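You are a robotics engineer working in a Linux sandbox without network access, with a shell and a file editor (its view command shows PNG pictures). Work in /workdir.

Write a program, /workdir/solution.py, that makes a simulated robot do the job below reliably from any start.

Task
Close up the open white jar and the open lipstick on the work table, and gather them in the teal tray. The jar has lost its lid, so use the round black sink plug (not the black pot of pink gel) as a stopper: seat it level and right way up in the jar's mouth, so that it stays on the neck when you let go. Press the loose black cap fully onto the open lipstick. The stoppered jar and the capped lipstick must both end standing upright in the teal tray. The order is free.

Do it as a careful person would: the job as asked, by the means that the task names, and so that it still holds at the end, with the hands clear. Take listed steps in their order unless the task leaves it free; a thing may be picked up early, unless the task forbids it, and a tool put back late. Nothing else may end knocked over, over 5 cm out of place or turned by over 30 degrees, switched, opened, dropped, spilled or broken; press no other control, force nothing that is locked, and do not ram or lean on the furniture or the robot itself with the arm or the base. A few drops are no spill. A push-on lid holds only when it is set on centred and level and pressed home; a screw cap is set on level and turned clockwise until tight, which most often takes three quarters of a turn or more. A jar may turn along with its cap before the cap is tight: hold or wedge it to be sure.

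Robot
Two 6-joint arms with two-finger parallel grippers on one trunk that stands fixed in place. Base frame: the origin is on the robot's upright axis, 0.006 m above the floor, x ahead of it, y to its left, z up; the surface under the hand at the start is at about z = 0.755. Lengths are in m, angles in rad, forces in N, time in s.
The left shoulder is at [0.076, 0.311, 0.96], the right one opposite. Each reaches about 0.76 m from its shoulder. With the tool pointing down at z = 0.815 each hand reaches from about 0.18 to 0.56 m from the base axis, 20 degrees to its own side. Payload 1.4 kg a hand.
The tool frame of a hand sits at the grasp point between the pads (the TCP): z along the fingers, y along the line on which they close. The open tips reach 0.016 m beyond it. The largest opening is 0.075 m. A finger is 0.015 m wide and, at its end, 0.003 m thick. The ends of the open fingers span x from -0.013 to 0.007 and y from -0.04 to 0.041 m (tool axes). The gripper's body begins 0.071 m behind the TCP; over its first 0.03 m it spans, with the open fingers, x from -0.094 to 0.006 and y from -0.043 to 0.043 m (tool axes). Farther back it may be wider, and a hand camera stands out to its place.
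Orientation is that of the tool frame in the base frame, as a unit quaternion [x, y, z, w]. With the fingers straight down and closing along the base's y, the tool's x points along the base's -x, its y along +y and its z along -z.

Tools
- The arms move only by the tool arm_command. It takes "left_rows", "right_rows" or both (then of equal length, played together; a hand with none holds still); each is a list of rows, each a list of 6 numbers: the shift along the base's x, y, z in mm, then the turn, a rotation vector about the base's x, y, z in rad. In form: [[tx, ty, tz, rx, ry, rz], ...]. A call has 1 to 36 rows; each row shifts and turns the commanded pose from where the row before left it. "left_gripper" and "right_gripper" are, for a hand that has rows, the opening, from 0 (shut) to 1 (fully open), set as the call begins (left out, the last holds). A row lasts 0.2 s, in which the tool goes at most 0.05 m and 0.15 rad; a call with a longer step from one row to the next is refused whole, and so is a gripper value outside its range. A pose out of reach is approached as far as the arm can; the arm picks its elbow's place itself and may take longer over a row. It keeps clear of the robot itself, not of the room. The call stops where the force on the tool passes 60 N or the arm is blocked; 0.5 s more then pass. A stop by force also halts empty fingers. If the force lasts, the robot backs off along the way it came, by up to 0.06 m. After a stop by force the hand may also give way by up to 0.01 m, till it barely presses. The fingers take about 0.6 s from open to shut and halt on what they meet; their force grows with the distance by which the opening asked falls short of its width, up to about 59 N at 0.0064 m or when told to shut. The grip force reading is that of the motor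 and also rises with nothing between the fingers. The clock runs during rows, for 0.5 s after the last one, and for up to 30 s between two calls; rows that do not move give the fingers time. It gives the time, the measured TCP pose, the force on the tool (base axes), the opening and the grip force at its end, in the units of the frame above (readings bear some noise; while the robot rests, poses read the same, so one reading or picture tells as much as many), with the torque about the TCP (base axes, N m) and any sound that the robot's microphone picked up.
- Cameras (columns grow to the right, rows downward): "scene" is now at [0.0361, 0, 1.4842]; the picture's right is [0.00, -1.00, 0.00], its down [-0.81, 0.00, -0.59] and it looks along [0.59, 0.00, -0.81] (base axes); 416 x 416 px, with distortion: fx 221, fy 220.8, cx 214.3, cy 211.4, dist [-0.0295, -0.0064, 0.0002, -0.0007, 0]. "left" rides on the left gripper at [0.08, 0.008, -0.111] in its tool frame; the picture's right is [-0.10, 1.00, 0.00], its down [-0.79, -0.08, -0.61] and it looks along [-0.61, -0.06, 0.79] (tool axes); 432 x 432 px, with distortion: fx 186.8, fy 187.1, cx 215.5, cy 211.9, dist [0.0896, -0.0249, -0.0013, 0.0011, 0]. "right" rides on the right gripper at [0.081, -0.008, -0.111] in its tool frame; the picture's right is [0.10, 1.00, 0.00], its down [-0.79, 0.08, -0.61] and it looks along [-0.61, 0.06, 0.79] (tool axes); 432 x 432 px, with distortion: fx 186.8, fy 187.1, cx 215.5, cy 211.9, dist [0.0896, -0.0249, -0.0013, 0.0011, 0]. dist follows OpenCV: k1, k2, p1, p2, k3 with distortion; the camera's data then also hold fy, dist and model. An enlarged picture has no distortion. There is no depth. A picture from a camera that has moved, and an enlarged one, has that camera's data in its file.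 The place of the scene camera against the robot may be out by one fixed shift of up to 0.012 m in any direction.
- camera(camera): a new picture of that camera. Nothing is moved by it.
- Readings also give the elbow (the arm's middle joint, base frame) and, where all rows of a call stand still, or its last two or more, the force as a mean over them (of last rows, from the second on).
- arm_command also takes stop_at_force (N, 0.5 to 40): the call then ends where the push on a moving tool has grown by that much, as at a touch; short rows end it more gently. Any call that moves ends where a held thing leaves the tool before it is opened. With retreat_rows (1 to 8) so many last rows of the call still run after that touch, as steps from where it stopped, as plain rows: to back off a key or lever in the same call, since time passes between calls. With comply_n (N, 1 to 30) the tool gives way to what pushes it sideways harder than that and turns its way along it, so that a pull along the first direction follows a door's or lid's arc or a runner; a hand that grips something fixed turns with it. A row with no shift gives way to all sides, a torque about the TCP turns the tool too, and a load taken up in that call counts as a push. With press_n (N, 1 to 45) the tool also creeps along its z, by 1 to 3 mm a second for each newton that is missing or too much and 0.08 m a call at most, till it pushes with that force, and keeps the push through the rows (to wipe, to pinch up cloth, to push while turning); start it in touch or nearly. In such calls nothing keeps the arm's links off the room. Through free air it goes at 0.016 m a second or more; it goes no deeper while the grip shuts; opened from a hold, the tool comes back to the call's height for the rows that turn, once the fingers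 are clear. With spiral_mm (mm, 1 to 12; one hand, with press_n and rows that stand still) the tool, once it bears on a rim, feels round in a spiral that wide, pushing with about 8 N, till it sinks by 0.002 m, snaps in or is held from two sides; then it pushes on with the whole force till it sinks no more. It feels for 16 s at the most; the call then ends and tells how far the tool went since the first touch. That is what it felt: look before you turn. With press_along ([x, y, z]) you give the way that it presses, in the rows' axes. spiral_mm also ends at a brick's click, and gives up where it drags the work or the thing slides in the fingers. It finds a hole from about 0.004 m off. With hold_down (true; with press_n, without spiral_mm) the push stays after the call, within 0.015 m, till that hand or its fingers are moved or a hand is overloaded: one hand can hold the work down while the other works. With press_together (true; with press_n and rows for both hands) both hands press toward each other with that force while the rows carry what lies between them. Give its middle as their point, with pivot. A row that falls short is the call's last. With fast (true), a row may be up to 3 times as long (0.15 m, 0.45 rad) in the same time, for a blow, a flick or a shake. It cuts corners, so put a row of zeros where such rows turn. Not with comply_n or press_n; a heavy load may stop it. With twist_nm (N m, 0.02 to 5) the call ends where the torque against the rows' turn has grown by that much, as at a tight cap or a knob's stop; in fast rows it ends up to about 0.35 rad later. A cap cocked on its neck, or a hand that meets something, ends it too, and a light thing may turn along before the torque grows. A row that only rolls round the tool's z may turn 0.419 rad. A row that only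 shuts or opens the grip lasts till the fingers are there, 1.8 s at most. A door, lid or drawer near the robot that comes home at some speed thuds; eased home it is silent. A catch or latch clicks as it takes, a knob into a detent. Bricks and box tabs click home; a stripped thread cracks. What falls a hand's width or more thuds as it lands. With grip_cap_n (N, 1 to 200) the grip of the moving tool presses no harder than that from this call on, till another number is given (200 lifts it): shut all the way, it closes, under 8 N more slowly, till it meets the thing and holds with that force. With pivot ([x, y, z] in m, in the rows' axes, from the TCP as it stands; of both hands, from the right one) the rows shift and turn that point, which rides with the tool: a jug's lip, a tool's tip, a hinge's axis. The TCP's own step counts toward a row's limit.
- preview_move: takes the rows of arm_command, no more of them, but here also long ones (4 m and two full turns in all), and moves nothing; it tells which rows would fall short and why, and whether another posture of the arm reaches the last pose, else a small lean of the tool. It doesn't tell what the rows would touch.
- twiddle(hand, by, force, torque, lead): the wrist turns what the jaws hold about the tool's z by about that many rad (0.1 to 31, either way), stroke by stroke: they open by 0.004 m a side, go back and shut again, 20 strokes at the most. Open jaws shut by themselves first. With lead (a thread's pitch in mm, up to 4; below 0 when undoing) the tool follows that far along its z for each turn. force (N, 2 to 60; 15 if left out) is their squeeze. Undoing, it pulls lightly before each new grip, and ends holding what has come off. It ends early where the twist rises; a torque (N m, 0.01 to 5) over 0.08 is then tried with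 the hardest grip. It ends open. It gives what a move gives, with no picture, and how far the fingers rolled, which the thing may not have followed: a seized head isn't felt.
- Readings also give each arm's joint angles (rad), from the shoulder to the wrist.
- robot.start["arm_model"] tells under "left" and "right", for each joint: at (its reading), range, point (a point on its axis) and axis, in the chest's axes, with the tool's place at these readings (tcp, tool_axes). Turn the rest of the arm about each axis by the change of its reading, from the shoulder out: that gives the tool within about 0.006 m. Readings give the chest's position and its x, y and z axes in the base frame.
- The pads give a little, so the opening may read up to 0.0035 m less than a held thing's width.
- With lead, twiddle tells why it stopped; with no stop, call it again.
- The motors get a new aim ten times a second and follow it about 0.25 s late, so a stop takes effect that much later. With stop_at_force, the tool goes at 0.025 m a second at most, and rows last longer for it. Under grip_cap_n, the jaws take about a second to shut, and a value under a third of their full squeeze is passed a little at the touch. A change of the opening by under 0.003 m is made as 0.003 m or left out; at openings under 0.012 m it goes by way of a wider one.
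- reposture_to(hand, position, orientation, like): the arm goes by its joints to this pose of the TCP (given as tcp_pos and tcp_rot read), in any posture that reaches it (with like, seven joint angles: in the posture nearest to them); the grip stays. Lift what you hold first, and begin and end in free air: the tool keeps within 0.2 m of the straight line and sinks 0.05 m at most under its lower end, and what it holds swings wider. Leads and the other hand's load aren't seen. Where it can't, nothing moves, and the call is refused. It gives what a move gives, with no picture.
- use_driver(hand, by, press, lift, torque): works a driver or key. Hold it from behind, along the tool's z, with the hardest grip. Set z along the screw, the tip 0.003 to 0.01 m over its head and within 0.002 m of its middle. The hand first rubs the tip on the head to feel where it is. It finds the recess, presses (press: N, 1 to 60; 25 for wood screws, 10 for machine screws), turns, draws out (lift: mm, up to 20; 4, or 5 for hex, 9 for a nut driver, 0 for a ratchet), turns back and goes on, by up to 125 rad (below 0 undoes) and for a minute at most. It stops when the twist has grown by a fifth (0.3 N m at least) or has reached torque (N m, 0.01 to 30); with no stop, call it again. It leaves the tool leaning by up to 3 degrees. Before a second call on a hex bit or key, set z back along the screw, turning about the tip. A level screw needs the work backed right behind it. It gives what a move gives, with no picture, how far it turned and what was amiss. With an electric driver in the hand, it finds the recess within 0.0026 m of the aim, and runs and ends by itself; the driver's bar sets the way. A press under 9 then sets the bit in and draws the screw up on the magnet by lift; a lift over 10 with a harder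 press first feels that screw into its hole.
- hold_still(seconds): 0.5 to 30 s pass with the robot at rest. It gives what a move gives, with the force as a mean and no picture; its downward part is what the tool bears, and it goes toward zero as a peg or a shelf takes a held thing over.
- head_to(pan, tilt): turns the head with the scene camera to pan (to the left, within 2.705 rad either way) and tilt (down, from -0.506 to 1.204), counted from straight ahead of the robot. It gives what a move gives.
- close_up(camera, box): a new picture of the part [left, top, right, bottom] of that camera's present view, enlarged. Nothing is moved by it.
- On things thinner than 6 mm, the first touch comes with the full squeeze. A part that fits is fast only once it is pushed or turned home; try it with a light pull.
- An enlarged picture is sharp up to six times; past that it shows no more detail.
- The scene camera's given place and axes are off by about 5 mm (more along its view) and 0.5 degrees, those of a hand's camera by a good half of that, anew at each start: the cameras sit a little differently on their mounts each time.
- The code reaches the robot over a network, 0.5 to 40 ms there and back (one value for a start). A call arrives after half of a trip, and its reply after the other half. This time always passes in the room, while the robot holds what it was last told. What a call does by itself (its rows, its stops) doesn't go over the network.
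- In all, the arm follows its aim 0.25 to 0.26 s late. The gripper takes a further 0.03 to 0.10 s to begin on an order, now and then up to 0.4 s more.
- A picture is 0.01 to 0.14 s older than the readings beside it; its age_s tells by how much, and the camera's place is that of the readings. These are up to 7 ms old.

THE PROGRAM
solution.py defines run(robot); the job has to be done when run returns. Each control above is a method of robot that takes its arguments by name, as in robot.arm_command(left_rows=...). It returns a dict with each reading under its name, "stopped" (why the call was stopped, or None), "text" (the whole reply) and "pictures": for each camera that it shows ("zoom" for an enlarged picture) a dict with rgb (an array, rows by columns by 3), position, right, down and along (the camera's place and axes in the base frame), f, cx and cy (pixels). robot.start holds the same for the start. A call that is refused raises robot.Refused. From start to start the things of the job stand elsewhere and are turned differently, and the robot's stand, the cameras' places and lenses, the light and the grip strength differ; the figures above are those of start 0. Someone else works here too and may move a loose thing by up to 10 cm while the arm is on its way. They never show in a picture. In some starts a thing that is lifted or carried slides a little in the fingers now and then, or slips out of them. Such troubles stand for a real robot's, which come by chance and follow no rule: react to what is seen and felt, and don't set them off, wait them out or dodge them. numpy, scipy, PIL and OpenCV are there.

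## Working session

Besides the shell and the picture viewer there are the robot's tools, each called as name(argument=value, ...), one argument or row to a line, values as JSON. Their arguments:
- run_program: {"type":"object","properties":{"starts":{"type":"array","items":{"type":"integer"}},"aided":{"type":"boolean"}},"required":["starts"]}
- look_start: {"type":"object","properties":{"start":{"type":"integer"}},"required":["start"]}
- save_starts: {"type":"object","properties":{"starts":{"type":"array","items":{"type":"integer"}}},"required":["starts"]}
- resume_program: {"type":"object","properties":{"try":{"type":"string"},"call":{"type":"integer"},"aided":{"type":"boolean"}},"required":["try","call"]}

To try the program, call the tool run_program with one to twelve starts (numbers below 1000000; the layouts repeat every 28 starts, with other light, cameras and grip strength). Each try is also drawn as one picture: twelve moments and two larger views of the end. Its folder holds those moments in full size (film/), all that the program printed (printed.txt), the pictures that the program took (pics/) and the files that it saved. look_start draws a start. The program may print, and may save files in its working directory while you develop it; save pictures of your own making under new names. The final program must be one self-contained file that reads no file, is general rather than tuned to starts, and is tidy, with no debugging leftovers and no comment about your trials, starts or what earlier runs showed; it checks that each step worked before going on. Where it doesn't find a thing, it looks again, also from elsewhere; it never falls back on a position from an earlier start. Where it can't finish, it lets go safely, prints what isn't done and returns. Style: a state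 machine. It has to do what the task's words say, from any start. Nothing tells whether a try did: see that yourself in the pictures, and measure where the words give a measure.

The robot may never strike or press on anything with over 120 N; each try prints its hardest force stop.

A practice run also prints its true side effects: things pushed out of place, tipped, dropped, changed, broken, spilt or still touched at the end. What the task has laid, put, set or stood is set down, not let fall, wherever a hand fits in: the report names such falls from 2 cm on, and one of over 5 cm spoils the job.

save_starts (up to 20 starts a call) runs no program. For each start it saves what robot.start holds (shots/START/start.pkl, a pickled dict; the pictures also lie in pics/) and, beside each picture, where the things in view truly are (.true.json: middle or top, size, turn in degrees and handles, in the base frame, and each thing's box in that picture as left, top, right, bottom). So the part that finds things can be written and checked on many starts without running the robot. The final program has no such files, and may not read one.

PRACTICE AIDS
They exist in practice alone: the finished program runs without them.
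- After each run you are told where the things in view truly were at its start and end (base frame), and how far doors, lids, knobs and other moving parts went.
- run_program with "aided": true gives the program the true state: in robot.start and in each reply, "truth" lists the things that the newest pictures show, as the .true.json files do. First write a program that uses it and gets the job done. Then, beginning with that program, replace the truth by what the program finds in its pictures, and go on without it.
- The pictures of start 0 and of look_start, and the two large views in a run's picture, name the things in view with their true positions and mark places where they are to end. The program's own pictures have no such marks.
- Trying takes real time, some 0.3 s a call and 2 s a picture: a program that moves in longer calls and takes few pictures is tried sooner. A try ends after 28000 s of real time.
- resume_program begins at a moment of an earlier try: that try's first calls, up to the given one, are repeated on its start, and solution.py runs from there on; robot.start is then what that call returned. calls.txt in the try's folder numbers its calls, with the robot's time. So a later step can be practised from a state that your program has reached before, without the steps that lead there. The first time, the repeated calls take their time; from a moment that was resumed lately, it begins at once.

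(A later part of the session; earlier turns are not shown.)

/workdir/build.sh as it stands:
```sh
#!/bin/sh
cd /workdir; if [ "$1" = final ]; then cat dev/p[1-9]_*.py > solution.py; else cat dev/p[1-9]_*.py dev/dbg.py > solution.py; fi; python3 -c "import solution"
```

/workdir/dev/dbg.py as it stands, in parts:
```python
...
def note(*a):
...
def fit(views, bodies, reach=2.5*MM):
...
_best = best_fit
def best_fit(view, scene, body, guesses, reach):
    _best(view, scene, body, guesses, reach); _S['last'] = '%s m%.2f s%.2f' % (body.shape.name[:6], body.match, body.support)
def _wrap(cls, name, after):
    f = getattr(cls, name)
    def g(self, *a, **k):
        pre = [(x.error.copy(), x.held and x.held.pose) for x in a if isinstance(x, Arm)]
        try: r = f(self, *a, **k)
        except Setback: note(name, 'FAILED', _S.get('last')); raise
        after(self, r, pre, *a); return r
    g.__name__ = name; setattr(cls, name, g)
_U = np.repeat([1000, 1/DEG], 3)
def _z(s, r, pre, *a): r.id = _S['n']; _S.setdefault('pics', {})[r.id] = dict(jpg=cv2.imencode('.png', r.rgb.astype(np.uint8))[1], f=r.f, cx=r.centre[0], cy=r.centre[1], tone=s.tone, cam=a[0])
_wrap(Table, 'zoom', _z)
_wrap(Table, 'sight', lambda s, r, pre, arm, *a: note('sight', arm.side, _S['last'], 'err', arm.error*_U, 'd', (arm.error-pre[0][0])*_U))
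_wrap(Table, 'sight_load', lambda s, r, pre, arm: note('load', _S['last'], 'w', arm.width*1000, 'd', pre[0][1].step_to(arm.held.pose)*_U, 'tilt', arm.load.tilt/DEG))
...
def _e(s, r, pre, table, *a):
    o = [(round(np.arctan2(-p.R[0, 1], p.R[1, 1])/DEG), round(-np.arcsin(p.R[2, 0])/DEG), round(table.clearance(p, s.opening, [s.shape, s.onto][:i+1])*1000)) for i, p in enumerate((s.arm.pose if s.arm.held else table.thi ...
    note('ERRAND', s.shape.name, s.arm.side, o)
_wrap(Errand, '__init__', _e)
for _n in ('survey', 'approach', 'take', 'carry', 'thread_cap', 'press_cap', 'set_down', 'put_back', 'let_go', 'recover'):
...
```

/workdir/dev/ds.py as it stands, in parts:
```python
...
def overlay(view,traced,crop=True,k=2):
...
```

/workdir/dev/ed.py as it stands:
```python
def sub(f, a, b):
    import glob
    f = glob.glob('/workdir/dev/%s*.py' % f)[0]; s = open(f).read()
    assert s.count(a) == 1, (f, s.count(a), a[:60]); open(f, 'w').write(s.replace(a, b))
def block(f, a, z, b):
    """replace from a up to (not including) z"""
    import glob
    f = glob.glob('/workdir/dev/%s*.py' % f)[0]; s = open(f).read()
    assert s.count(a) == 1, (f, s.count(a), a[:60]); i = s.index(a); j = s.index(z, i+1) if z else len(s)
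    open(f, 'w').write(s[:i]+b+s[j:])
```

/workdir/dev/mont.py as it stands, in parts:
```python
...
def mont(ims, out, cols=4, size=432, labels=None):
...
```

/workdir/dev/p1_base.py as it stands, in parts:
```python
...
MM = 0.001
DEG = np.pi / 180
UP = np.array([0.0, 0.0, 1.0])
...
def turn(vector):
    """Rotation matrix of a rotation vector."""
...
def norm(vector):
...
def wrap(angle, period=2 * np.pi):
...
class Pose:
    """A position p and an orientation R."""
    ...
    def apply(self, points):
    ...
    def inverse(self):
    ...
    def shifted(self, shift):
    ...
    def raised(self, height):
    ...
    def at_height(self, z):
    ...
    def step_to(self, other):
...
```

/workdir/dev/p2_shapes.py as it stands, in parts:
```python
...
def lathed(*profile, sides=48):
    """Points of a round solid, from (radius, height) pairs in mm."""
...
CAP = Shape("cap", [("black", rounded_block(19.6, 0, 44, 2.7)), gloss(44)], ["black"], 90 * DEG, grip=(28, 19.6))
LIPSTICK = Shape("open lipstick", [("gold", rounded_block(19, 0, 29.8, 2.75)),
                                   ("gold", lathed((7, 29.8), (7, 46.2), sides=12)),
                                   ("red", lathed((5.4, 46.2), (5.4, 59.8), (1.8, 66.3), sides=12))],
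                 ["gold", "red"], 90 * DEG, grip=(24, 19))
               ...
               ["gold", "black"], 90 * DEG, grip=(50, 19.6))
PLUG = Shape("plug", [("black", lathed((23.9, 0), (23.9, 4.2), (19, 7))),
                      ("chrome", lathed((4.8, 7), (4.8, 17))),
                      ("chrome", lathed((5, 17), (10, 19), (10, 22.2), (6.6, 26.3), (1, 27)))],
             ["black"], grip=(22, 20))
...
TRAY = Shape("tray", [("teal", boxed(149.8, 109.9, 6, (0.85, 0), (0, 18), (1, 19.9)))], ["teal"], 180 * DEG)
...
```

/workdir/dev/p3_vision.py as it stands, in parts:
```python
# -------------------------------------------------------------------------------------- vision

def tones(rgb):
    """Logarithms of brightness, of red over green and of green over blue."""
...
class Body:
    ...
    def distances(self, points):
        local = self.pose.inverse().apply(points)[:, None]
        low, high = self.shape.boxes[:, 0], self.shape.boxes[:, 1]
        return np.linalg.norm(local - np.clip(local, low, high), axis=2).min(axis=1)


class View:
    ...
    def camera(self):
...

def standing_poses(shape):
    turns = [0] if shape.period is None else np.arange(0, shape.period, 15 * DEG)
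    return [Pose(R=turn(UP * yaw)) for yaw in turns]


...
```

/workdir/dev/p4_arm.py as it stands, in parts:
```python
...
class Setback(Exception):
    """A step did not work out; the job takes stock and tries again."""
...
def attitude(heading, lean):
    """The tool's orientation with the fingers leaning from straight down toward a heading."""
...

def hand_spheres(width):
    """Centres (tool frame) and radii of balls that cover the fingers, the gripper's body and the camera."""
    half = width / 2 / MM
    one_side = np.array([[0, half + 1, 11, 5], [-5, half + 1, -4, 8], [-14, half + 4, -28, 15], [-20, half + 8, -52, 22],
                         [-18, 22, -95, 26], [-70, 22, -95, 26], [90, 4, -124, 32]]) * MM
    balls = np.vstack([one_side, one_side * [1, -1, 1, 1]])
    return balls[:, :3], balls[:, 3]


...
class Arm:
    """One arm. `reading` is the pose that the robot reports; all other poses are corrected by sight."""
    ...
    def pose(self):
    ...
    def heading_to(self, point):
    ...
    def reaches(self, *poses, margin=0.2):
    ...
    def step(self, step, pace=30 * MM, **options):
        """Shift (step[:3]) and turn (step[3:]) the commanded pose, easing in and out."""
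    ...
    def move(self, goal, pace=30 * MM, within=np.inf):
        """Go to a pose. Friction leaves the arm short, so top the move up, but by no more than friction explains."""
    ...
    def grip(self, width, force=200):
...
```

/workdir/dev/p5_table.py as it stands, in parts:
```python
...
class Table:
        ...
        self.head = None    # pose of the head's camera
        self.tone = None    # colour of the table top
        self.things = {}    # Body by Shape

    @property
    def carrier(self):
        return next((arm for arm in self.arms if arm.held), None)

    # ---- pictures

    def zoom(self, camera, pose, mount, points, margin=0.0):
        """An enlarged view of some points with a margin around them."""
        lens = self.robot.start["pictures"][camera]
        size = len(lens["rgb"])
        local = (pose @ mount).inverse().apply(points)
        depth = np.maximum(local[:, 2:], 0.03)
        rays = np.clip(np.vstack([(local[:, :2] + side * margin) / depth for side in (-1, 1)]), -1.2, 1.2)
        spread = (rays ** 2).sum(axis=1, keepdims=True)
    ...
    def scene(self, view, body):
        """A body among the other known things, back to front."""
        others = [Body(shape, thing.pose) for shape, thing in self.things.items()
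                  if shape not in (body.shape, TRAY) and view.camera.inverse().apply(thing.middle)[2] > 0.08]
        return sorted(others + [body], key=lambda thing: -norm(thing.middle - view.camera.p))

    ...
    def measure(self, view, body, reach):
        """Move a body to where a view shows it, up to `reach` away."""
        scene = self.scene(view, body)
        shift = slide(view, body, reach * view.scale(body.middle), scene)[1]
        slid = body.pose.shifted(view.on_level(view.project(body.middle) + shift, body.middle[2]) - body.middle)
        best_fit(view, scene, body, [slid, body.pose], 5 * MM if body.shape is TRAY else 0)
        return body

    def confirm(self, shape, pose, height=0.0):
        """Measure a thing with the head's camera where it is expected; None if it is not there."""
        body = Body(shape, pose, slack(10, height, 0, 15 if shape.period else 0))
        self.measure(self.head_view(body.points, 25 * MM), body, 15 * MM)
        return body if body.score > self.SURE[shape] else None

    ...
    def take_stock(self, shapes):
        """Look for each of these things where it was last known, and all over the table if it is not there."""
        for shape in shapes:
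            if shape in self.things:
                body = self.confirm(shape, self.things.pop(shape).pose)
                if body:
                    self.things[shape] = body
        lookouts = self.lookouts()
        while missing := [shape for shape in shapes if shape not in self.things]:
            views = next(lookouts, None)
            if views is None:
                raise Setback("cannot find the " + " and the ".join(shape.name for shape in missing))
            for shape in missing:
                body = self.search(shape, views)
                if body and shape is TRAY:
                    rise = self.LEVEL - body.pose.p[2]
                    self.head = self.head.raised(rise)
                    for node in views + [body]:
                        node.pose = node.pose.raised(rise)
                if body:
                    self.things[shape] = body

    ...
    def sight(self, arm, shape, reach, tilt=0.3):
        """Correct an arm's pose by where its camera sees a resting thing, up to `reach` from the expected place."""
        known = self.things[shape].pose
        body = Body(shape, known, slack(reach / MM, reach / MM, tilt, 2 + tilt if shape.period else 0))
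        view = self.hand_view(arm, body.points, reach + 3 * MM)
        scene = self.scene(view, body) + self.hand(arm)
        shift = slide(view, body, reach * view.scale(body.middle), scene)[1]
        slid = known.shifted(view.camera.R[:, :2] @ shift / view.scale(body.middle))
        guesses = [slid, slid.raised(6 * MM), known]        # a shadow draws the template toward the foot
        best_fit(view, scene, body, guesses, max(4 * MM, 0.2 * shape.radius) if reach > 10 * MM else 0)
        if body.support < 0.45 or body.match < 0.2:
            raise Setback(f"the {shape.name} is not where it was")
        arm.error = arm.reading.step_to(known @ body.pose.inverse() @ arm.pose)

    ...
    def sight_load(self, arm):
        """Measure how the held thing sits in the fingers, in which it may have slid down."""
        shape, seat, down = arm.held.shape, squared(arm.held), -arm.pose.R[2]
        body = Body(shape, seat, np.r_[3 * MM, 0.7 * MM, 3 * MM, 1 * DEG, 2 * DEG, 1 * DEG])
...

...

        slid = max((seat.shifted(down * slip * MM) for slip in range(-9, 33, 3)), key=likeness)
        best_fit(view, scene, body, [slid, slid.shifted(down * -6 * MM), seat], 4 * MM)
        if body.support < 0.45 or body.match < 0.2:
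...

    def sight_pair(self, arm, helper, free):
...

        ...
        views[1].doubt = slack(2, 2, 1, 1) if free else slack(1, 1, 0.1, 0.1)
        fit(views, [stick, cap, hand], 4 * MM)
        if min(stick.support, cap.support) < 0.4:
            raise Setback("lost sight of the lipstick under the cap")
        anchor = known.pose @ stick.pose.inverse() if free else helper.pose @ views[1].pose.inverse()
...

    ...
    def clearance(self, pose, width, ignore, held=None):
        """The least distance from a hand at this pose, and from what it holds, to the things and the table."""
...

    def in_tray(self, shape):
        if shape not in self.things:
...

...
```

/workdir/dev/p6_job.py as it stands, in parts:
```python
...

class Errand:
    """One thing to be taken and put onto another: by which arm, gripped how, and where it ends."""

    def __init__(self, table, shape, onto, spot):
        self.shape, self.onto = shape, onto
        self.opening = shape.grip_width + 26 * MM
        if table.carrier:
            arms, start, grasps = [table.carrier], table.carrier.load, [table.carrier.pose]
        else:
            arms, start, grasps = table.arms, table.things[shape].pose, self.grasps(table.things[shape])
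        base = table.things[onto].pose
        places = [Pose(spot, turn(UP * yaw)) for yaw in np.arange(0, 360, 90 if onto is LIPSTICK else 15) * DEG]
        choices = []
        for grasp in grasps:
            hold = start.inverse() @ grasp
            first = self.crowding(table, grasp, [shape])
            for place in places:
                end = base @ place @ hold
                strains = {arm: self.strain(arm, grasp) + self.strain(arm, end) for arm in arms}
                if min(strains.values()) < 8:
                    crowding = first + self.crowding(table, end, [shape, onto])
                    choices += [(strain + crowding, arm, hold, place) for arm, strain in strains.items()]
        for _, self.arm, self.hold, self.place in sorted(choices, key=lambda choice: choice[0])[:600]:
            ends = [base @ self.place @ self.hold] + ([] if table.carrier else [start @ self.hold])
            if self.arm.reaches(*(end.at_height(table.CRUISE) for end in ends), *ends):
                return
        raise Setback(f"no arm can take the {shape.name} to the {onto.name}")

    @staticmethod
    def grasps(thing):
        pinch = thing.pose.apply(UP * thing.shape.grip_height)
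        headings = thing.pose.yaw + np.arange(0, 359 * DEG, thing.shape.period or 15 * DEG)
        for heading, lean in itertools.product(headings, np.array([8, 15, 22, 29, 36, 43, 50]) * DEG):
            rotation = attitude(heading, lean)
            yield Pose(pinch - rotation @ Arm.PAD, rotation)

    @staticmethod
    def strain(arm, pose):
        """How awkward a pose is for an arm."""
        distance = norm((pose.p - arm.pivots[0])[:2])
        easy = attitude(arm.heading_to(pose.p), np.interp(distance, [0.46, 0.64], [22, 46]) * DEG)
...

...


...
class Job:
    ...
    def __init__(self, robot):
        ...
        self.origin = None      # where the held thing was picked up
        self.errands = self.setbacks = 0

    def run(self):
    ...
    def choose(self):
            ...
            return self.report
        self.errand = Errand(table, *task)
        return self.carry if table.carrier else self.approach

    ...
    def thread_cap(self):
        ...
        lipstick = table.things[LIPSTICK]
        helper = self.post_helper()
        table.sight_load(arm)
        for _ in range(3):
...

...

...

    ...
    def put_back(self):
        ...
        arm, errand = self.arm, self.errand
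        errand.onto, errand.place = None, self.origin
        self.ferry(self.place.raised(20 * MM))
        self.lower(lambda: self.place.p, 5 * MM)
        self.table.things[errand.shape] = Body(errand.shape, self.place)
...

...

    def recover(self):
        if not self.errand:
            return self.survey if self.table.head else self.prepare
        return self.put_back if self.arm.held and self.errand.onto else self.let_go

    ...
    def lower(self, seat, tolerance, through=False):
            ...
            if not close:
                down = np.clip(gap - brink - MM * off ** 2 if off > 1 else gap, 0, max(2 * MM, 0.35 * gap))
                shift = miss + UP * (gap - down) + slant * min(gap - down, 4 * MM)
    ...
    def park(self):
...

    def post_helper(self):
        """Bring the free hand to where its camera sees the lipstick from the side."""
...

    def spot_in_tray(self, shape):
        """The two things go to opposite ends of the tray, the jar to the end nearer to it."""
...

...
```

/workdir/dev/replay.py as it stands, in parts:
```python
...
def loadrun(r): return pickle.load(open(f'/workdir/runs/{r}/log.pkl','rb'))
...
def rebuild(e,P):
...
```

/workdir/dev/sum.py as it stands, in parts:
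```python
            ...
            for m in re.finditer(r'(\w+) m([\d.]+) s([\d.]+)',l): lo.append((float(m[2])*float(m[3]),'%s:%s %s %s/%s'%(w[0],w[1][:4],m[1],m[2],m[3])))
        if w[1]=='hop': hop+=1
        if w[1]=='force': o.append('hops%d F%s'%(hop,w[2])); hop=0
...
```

View /tmp/m.png

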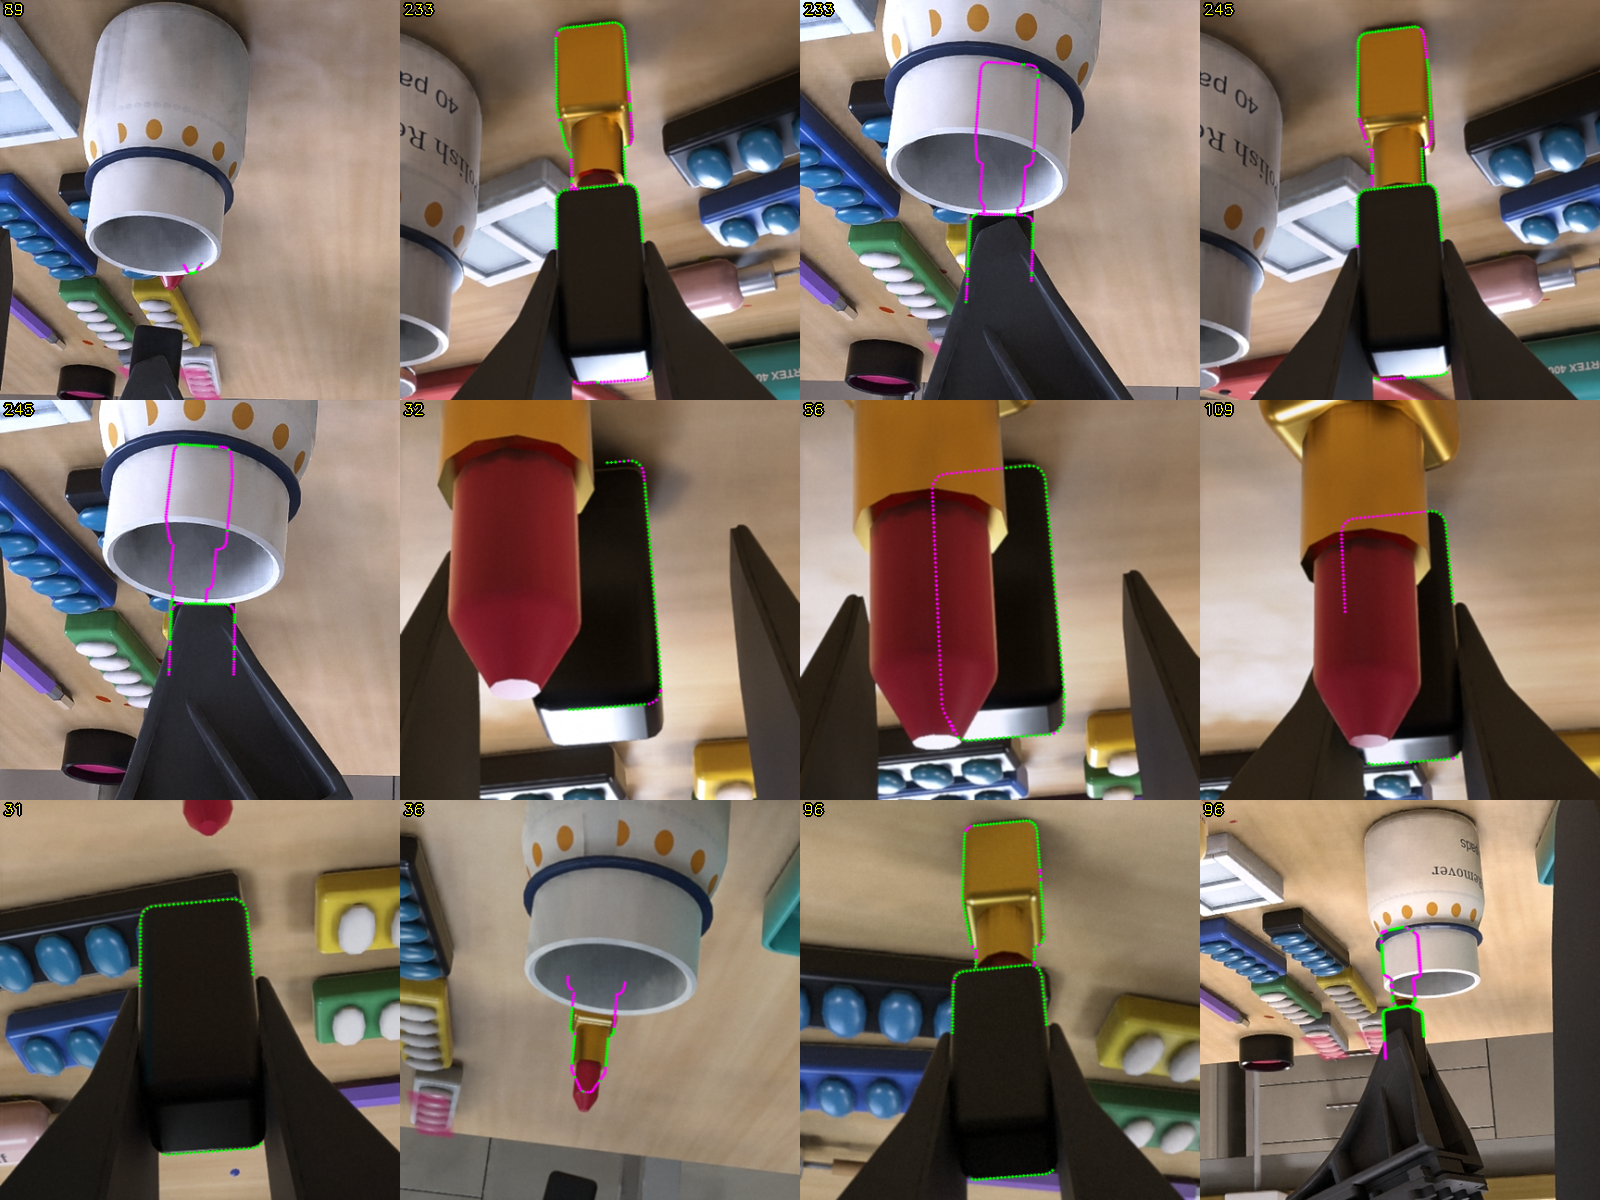

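```bash
cd /workdir && python3 - <<'E'
import sys; sys.path.insert(0,'dev')
from ed import *
sub('p3','''        local = self.pose.inverse().apply(points)[:, None]
        low, high = self.shape.boxes[:, 0], self.shape.boxes[:, 1]
''','''        local = self.pose.inverse().apply(points)
        if self.shape.period is None:
            local = np.c_[np.hypot(local[:, 0], local[:, 1]), np.zeros(len(local)), local[:, 2]]
        local, low, high = local[:, None], self.shape.boxes[:, 0], self.shape.boxes[:, 1]
''')
block('p3','def best_fit','def standing_poses','''def best_fit(view, scene, body, guesses, reach):
    """Fit a body from each guess, first within a wide reach, and keep the best result. The first guess is favoured."""
    results = []
    for body.pose in guesses:
        if reach:
            fit([view], scene, reach)
        fit([view], scene)
        results.append((body.score * body.support * (1 if results else 1.3), body.pose, body.match, body.support))
        if body.match > 0.5 and body.support > 0.92:
            break
    _, body.pose, body.match, body.support = max(results, key=lambda result: result[0])


''')
sub('p5','[slid, body.pose]','[body.pose, slid]')
sub('p5','[slid, slid.raised(6 * MM), known]','[known, slid, slid.raised(6 * MM)]')
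sub('p5','[slid, slid.shifted(down * -6 * MM), seat]','[seat, slid, slid.shifted(down * -6 * MM)]')
sub('p5','view.camera.inverse().apply(thing.middle)[2] > 0.08]','view.camera.inverse().apply(thing.points)[:, 2].min() > 15 * MM]')
sub('p5','''        fit(views, [stick, cap, hand], 4 * MM)
        if min(stick.support, cap.support) < 0.4:
''','''        edges = fit(views, [stick, cap, hand], 4 * MM)
        note('helper', edges[views[1], stick].support, edges[views[1], cap].support)
        if min(stick.support, cap.support, edges[views[1], stick].support) < 0.35:
''')
sub('p5','''    def in_tray''','''    def openness(self, eye, point, ignore):
        """The least distance from a line of sight to the things that could block it."""
        line = np.linspace(eye, point, 30)
        return min([1.0] + [thing.distances(line).min()
                            for shape, thing in self.things.items() if shape not in ignore + [TRAY]])

    def in_tray''')
block('p6','class Errand','\n\n# ----------------','''class Errand:
    """One thing to be taken and put onto another: by which arm, gripped how, and where it ends."""

    def __init__(self, table, shunned, shape, onto, spot):
        self.table, self.shunned, self.shape, self.onto = table, shunned, shape, onto
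        self.opening = shape.grip_width + 26 * MM
        if table.carrier:
            arms, start, grasps = [table.carrier], table.carrier.load, [table.carrier.pose]
        else:
            arms, start, grasps = table.arms, table.things[shape].pose, self.grasps(table.things[shape])
        base = table.things[onto].pose
        places = [Pose(spot, turn(UP * yaw)) for yaw in np.arange(0, 360, 90 if onto is LIPSTICK else 15) * DEG]
        posts = {arm: list(self.posts(table.other(arm), base)) for arm in arms if onto is LIPSTICK}
        choices = []
        for grasp, arm in itertools.product(grasps, arms):
            hold = start.inverse() @ grasp
            first = 0 if table.carrier else self.cost(arm, grasp, start, [shape])
            for place in places if first < np.inf else []:
                end = base @ place @ hold
                watching, post = self.best_post(arm, end, posts[arm]) if posts else (0, None)
                cost = first + watching + self.cost(arm, end, base @ place, [shape, onto])
                if cost < np.inf:
                    choices.append((cost, arm, hold, place, post))
        for _, self.arm, self.hold, self.place, self.post in sorted(choices, key=lambda choice: choice[0])[:600]:
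            ends = [base @ self.place @ self.hold] + ([] if table.carrier else [start @ self.hold])
            if self.arm.reaches(*(end.at_height(table.CRUISE) for end in ends), *ends):
                return
        raise Setback(f"no arm can take the {shape.name} to the {onto.name}")

    @staticmethod
    def grasps(thing):
        pinch = thing.pose.apply(UP * thing.shape.grip_height)
        headings = thing.pose.yaw + np.arange(0, 359 * DEG, thing.shape.period or 15 * DEG)
        for heading, lean in itertools.product(headings, np.array([8, 15, 22, 29, 36, 43, 50]) * DEG):
            rotation = attitude(heading, lean)
            yield Pose(pinch - rotation @ Arm.PAD, rotation)

    def cost(self, arm, pose, thing, ignore):
        """How awkward, crowded and blind it is to hold a thing with the tool at this pose."""
        distance = norm((pose.p - arm.pivots[0])[:2])
        easy = attitude(arm.heading_to(pose.p), np.interp(distance, [0.46, 0.64], [22, 46]) * DEG)
        twist = wrap(heading_of(pose.R) - heading_of(easy))
        if abs(twist) > 140 * DEG:
            return np.inf
        strain = twist ** 2 + 4 * (pose.R[2, 0] - easy[2, 0]) ** 2 + 8 * max(0.0, distance - 0.42)
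        room = self.table.clearance(pose, self.opening, ignore) / (22 * MM)
        view = self.table.openness(pose.apply(arm.mount.p), thing.p, ignore) / (self.shape.radius + 8 * MM)
        return strain + 3 * max(0.0, 1 - room) ** 2 + 3 * max(0.0, 1 - view) + self.wariness(pose)

    def wariness(self, pose):
        """Poses like those at which something went wrong are less attractive."""
        steps = [pose.step_to(other) for other in self.shunned]
        return sum(0.7 * np.exp(-(norm(step[:3]) / 0.15) ** 2 - (norm(step[3:]) / 0.4) ** 2) for step in steps)

    def posts(self, helper, lipstick):
        """(cost, pose) of places from which the free hand's camera has a clear view of the lipstick."""
        headings = -helper.sign * np.arange(-5, 120, 15) * DEG
        for heading, distance, height in itertools.product(headings, (0.16, 0.22, 0.28, 0.34), (0.15, 0.21, 0.27)):
            post = Pose(lipstick.p + turn(UP * heading) @ [-distance, 0, height], attitude(heading, 35 * DEG))
            eye = post.apply(helper.mount.p)
            view = self.table.openness(eye, lipstick.apply(UP * 15 * MM), [LIPSTICK, CAP])
            if view > 12 * MM and post.p[0] > 0.25 and helper.reaches(post):
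                yield 3 * norm(eye - lipstick.p) + max(0.0, 1 - view / (30 * MM)) + self.wariness(post), post

    @staticmethod
    def best_post(arm, pose, posts):
        """The helper should look across the holding hand's line of sight, and from its own side."""
        options = [(np.inf, None)]
        for cost, post in posts:
            across = arm.sign * wrap(heading_of(post.R) - heading_of(pose.R))
            if 50 * DEG < across < 135 * DEG:
                options.append((cost + 2 * np.cos(across) ** 2, post))
        return min(options, key=lambda option: option[0])
''')
sub('p4','''def hand_spheres''','''def heading_of(rotation):
    return np.arctan2(-rotation[0, 1], rotation[1, 1])


def hand_spheres''')
sub('p5','''    # ---- pictures
''','''    def other(self, arm):
        return next(other for other in self.arms if other is not arm)

    # ---- pictures
''')
block('p6','    def post_helper','    def spot_in_tray','')
sub('p6','''        helper = self.post_helper()
''','''        helper = table.other(arm)
        helper.grip(Arm.OPENING)
        helper.move(self.errand.post, 40 * MM)
        table.sight(helper, LIPSTICK, 50 * MM, tilt=4)
''')
sub('p6','Errand(table, *task)','Errand(table, self.shunned, *task)')
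sub('p6','''        self.errands = self.setbacks = 0
''','''        self.shunned = []       # poses of the hands at setbacks
        self.errands = self.setbacks = 0
''')
sub('p6','''    def recover(self):
''','''    def recover(self):
        self.shunned += [arm.pose for arm in self.arms]
''')
sub('p6','max(2 * MM, 0.35 * gap))','np.clip(0.35 * gap, 2 * MM, 7 * tolerance))')
sub('p6','''        errand.onto, errand.place = None, self.origin
''','''        errand.onto, errand.place = None, self.origin
        self.park()
''')
sub('dbg',"s.arm.side, o)","s.arm.side, o)\n    if s.post: note('post', s.post.p*1000, round(heading_of(s.post.R)/DEG))")
sub('sum',"        if w[1]=='hop'","        if w[1]=='helper': lo.append((float(w[2])*.8,'%s:helper %s'%(w[0],w[2])))\n        if w[1]=='hop'")
E
./build.sh; export OMP_NUM_THREADS=1; python3 dev/rs.py 019_start9 31 015_start1 22 32 015_start7 207 211
```

```text
31 load [ 7.07 -0.12 42.25] pitch -11.4 roll 0.1 m0.58 s0.78
22 sight [-3.1   0.07 -3.51 -0.01  0.03  0.13] m0.79 s1.00
32 load [ 7.57  0.01 26.97] pitch -21.3 roll -0.0 m0.84 s1.00
207 load [23.81  1.45 53.92] pitch -29.8 roll -1.7 m0.91 s0.97
211 load [33.94  0.16 76.07] pitch -28.0 roll -0.2 m0.62 s1.00
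```

run_program(
  starts=[4,12],
  aided=true,
)

```text
start 4: the program ran to its end; ended at 224 s after 331 calls; force stops 0; side effects: none; picture: runs/020_start4/film.png
truly, at the start (base frame, m): lipstick middle [0.511, 0.036, 0.789], turned -112.0 degrees; nail remover jar middle [0.467, -0.081, 0.796], turned -160.0 degrees; teal sorting tray top [0.31, -0.053, 0.76], turned -80.0 degrees; plug middle [0.434, -0.185, 0.77], turned -45.0 degrees; lipstick cap middle [0.426, 0.149, 0.778], turned 85.0 degrees; sorting tray middle [0.31, -0.053, 0.766], turned -80.0 degrees; used tip bar middle [0.561, 0.086, 0.765], turned 91.0 degrees; bare tip bar middle [0.572, 0.2, 0.765], turned 85.0 degrees; settled polish bottle middle [0.547, -0.174, 0.793], turned -95.0 degrees; settled polish bottle middle [0.551, -0.124, 0.793], turned -95.0 degrees; settled polish bottle middle [0.542, -0.224, 0.793], turned -95.0 degrees; used tip bar middle [0.606, 0.082, 0.765], turned 94.0 degrees; filled resin mould middle [0.57, -0.036, 0.763], turned 93.0 degrees; bare tip bar middle [0.616, 0.196, 0.765], turned 88.0 degrees; badge blank middle [0.546, -0.284, 0.76], turned -95.0 degrees; painted tip bar middle [0.582, 0.315, 0.765], turned 79.0 degrees
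truly, at the end (base frame, m): lipstick middle [0.303, -0.012, 0.793], turned -141.0 degrees; nail remover jar middle [0.318, -0.075, 0.8], turned -149.0 degrees; teal sorting tray top [0.31, -0.053, 0.76], turned -80.0 degrees; plug middle [0.316, -0.075, 0.854], turned -20.0 degrees; badge blank middle [0.532, -0.434, 0.76], turned -95.0 degrees; silver bangle middle [0.516, -0.608, 0.762], turned 85.0 degrees; badge blank middle [0.539, -0.359, 0.76], turned -95.0 degrees; steel cuff middle [0.509, -0.683, 0.766], turned 85.0 degrees; badge blank middle [0.546, -0.284, 0.76], turned -95.0 degrees; painted tip bar middle [0.582, 0.315, 0.765], turned 79.0 degrees; settled polish bottle middle [0.542, -0.224, 0.793], turned -95.0 degrees
truly, parts that move: remover tin lid turns from 0 (shut) to 105 (open) degrees: -0 at the start, -0 to -0 on the way, -0 at the end; electric nail file switch slides from 0 (shut) to 12 (open) mm: 0 at the start, 0 to 0 on the way, 0 at the end
[315] survey: cannot find the plug
[321] survey: cannot find the jar and the plug
[326] survey: cannot find the jar and the plug
[331] survey: cannot find the jar and the plug
cpu 20 {'lip': (303, -12, 793, -141, 0), 'jar': (318, -75, 800, -149, 0), 'plug': (316, -75, 854, -20, 0), 'tray': (310, -53, 766, -80, 0), 'cap': (303, -12, 813, 39, 0)}

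start 12: the program ran to its end; ended at 207 s after 329 calls; force stops 0; side effects: none; picture: runs/020_start12/film.png
truly, at the start (base frame, m): lipstick middle [0.537, 0.161, 0.792], turned -21.0 degrees; nail remover jar middle [0.498, -0.077, 0.799], turned 65.0 degrees; teal sorting tray top [0.321, -0.028, 0.762], turned -126.0 degrees; plug middle [0.419, -0.144, 0.772], turned 103.0 degrees; sorting tray middle [0.321, -0.028, 0.769], turned -126.0 degrees; settled polish bottle middle [0.469, -0.25, 0.796], turned -130.0 degrees; settled polish bottle middle [0.501, -0.212, 0.796], turned -130.0 degrees; badge blank middle [0.437, -0.302, 0.763], turned -130.0 degrees; badge blank middle [0.389, -0.36, 0.763], turned -130.0 degrees; settled polish bottle middle [0.533, -0.174, 0.796], turned -130.0 degrees; badge blank middle [0.34, -0.417, 0.763], turned -130.0 degrees; remover tin lid middle [0.557, -0.299, 0.783], turned to -0.0 degrees (shut 0.0, open 105.0); polish remover tin middle [0.558, -0.3, 0.769], turned -130.0 degrees; filled resin mould middle [0.599, -0.112, 0.766], turned 58.0 degrees; silver ring middle [0.276, -0.493, 0.763], turned 50.0 degrees; electric nail file switch middle [0.652, -0.183, 0.787], slid to 0.0 (shut 0.0, open 0.012)
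truly, at the end (base frame, m): lipstick middle [0.298, -0.062, 0.796], turned -66.0 degrees; nail remover jar middle [0.34, -0.007, 0.803], turned 43.0 degrees; teal sorting tray top [0.321, -0.028, 0.762], turned -126.0 degrees; plug middle [0.338, -0.009, 0.856], turned 128.0 degrees; silver ring middle [0.276, -0.493, 0.763], turned 50.0 degrees; silver bangle middle [0.227, -0.55, 0.765], turned 50.0 degrees; badge blank middle [0.34, -0.417, 0.763], turned -130.0 degrees; steel cuff middle [0.179, -0.607, 0.769], turned 50.0 degrees; badge blank middle [0.389, -0.36, 0.763], turned -130.0 degrees; cleaning sponge middle [0.297, -0.63, 0.773]; water beaker middle [0.417, -0.574, 0.809], turned -130.0 degrees; badge blank middle [0.437, -0.302, 0.763], turned -130.0 degrees; mobile phone middle [0.144, -0.71, 0.763], turned -130.0 degrees; settled polish bottle middle [0.469, -0.25, 0.796], turned -130.0 degrees; ultrasonic cleaner lid middle [0.582, -0.531, 0.849], turned to -0.0 degrees (shut 0.0, open 100.0); charging pad middle [0.38, -0.726, 0.764], turned -130.0 degrees
truly, parts that move: remover tin lid turns from 0 (shut) to 105 (open) degrees: -0 at the start, -0 to -0 on the way, -0 at the end; electric nail file switch slides from 0 (shut) to 12 (open) mm: 0 at the start, 0 to 0 on the way, 0 at the end; ultrasonic cleaner start button slides from 0 (shut) to 2 (open) mm: -0 at the start, -0 to -0 on the way, -0 at the end; ultrasonic cleaner lid turns from 0 (shut) to 100 (open) degrees: -0 at the start, -0 to -0 on the way, -0 at the end
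[329] done
cpu 17 {'lip': (298, -62, 796, -66, 0), 'jar': (340, -7, 803, 43, 0), 'plug': (338, -9, 856, 128, 0), 'tray': (321, -28, 769, -126, 0), 'cap': (298, -62, 815, 24, 0)}
```

```bash
cd /workdir && export OMP_NUM_THREADS=1; python3 dev/sum.py 020; cat > dev/alts.py <<'E'
"""all fits logged at a call, drawn at their logged results"""
import sys; sys.path.insert(0,'/workdir/dev')
from replay import *
ims=[];lab=[]
for a in sys.argv[1:]:
    if 'start' in a: L,P=loadrun(a); continue
    for e in [e for e in L if e['n']==int(a) and (abs(e['reach']-.0025)<1e-6 or len(e['views'])>1)][:4]:
        V,B=rebuild(e,P); tr=fit(V,B,e['reach']); b=[b for b in B if b.doubt is not None][0]
        for v in V: ims.append(overlay(v,tr,True,2)); lab.append('%s m%.2f s%.2f'%(a,b.match,b.support))
mont(ims,'/tmp/m.png',min(6,len(ims)),260,lab)
E
python3 dev/alts.py 019_start9 31 020_start4 311
```

```text
4 L(67,54) thr@138 hops2 F18 L(52,97) R(71,21) R(59,33) hops0 tilt5 | 317:conf jar 0.12/0.27; 223:load jar 0.48/0.91
12 L(28,95) thr@172 hops2 F9 L(97,99) R(84,31) R(61,56) hops0 tilt5 | 30:load cap 0.47/0.53; 308:sigh jar 0.44/0.92
```

View /tmp/m.png

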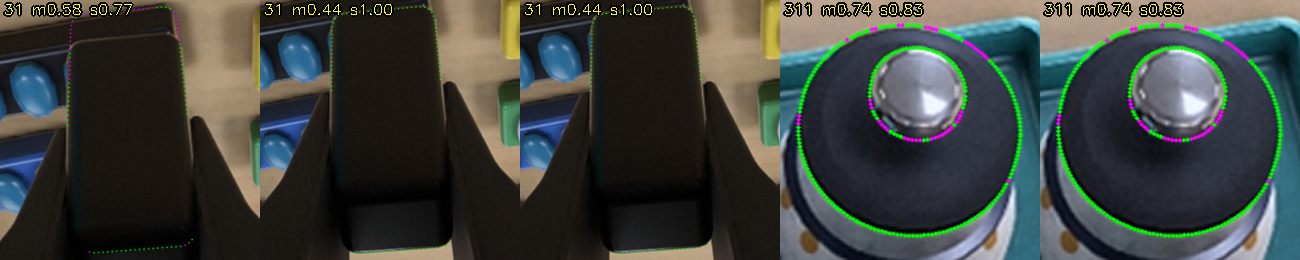

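```bash
cd /workdir && python3 - <<'E'
import sys; sys.path.insert(0,'dev')
from ed import *
sub('p3','''        results.append((body.score * body.support * (1 if results else 1.3), body.pose, body.match, body.support))
''','''        rank = body.match ** 0.5 * body.support ** 3 * (1 if results else 1.3)
        results.append((rank, body.pose, body.match, body.support))
''')
sub('p2','lathed((23.9, 0), (23.9, 4.2), (19, 7))','lathed((23.6, 0), (23.6, 4.2), (18.8, 7))')
sub('p2','(10, 19), (10, 22.2)','(9.9, 19), (9.9, 22.2)')
sub('p5','''    def confirm(self, shape, pose, height=0.0):''','''    def confirm(self, shape, pose, height=0.0, trust=1.0):''')
sub('p5','''body.score > self.SURE[shape] else None''','''body.score * trust > self.SURE[shape] else None''')
sub('p5','''self.things.pop(shape).pose)''','''self.things.pop(shape).pose, trust=1.6)''')
E
./build.sh
```

```text
(no output)
```

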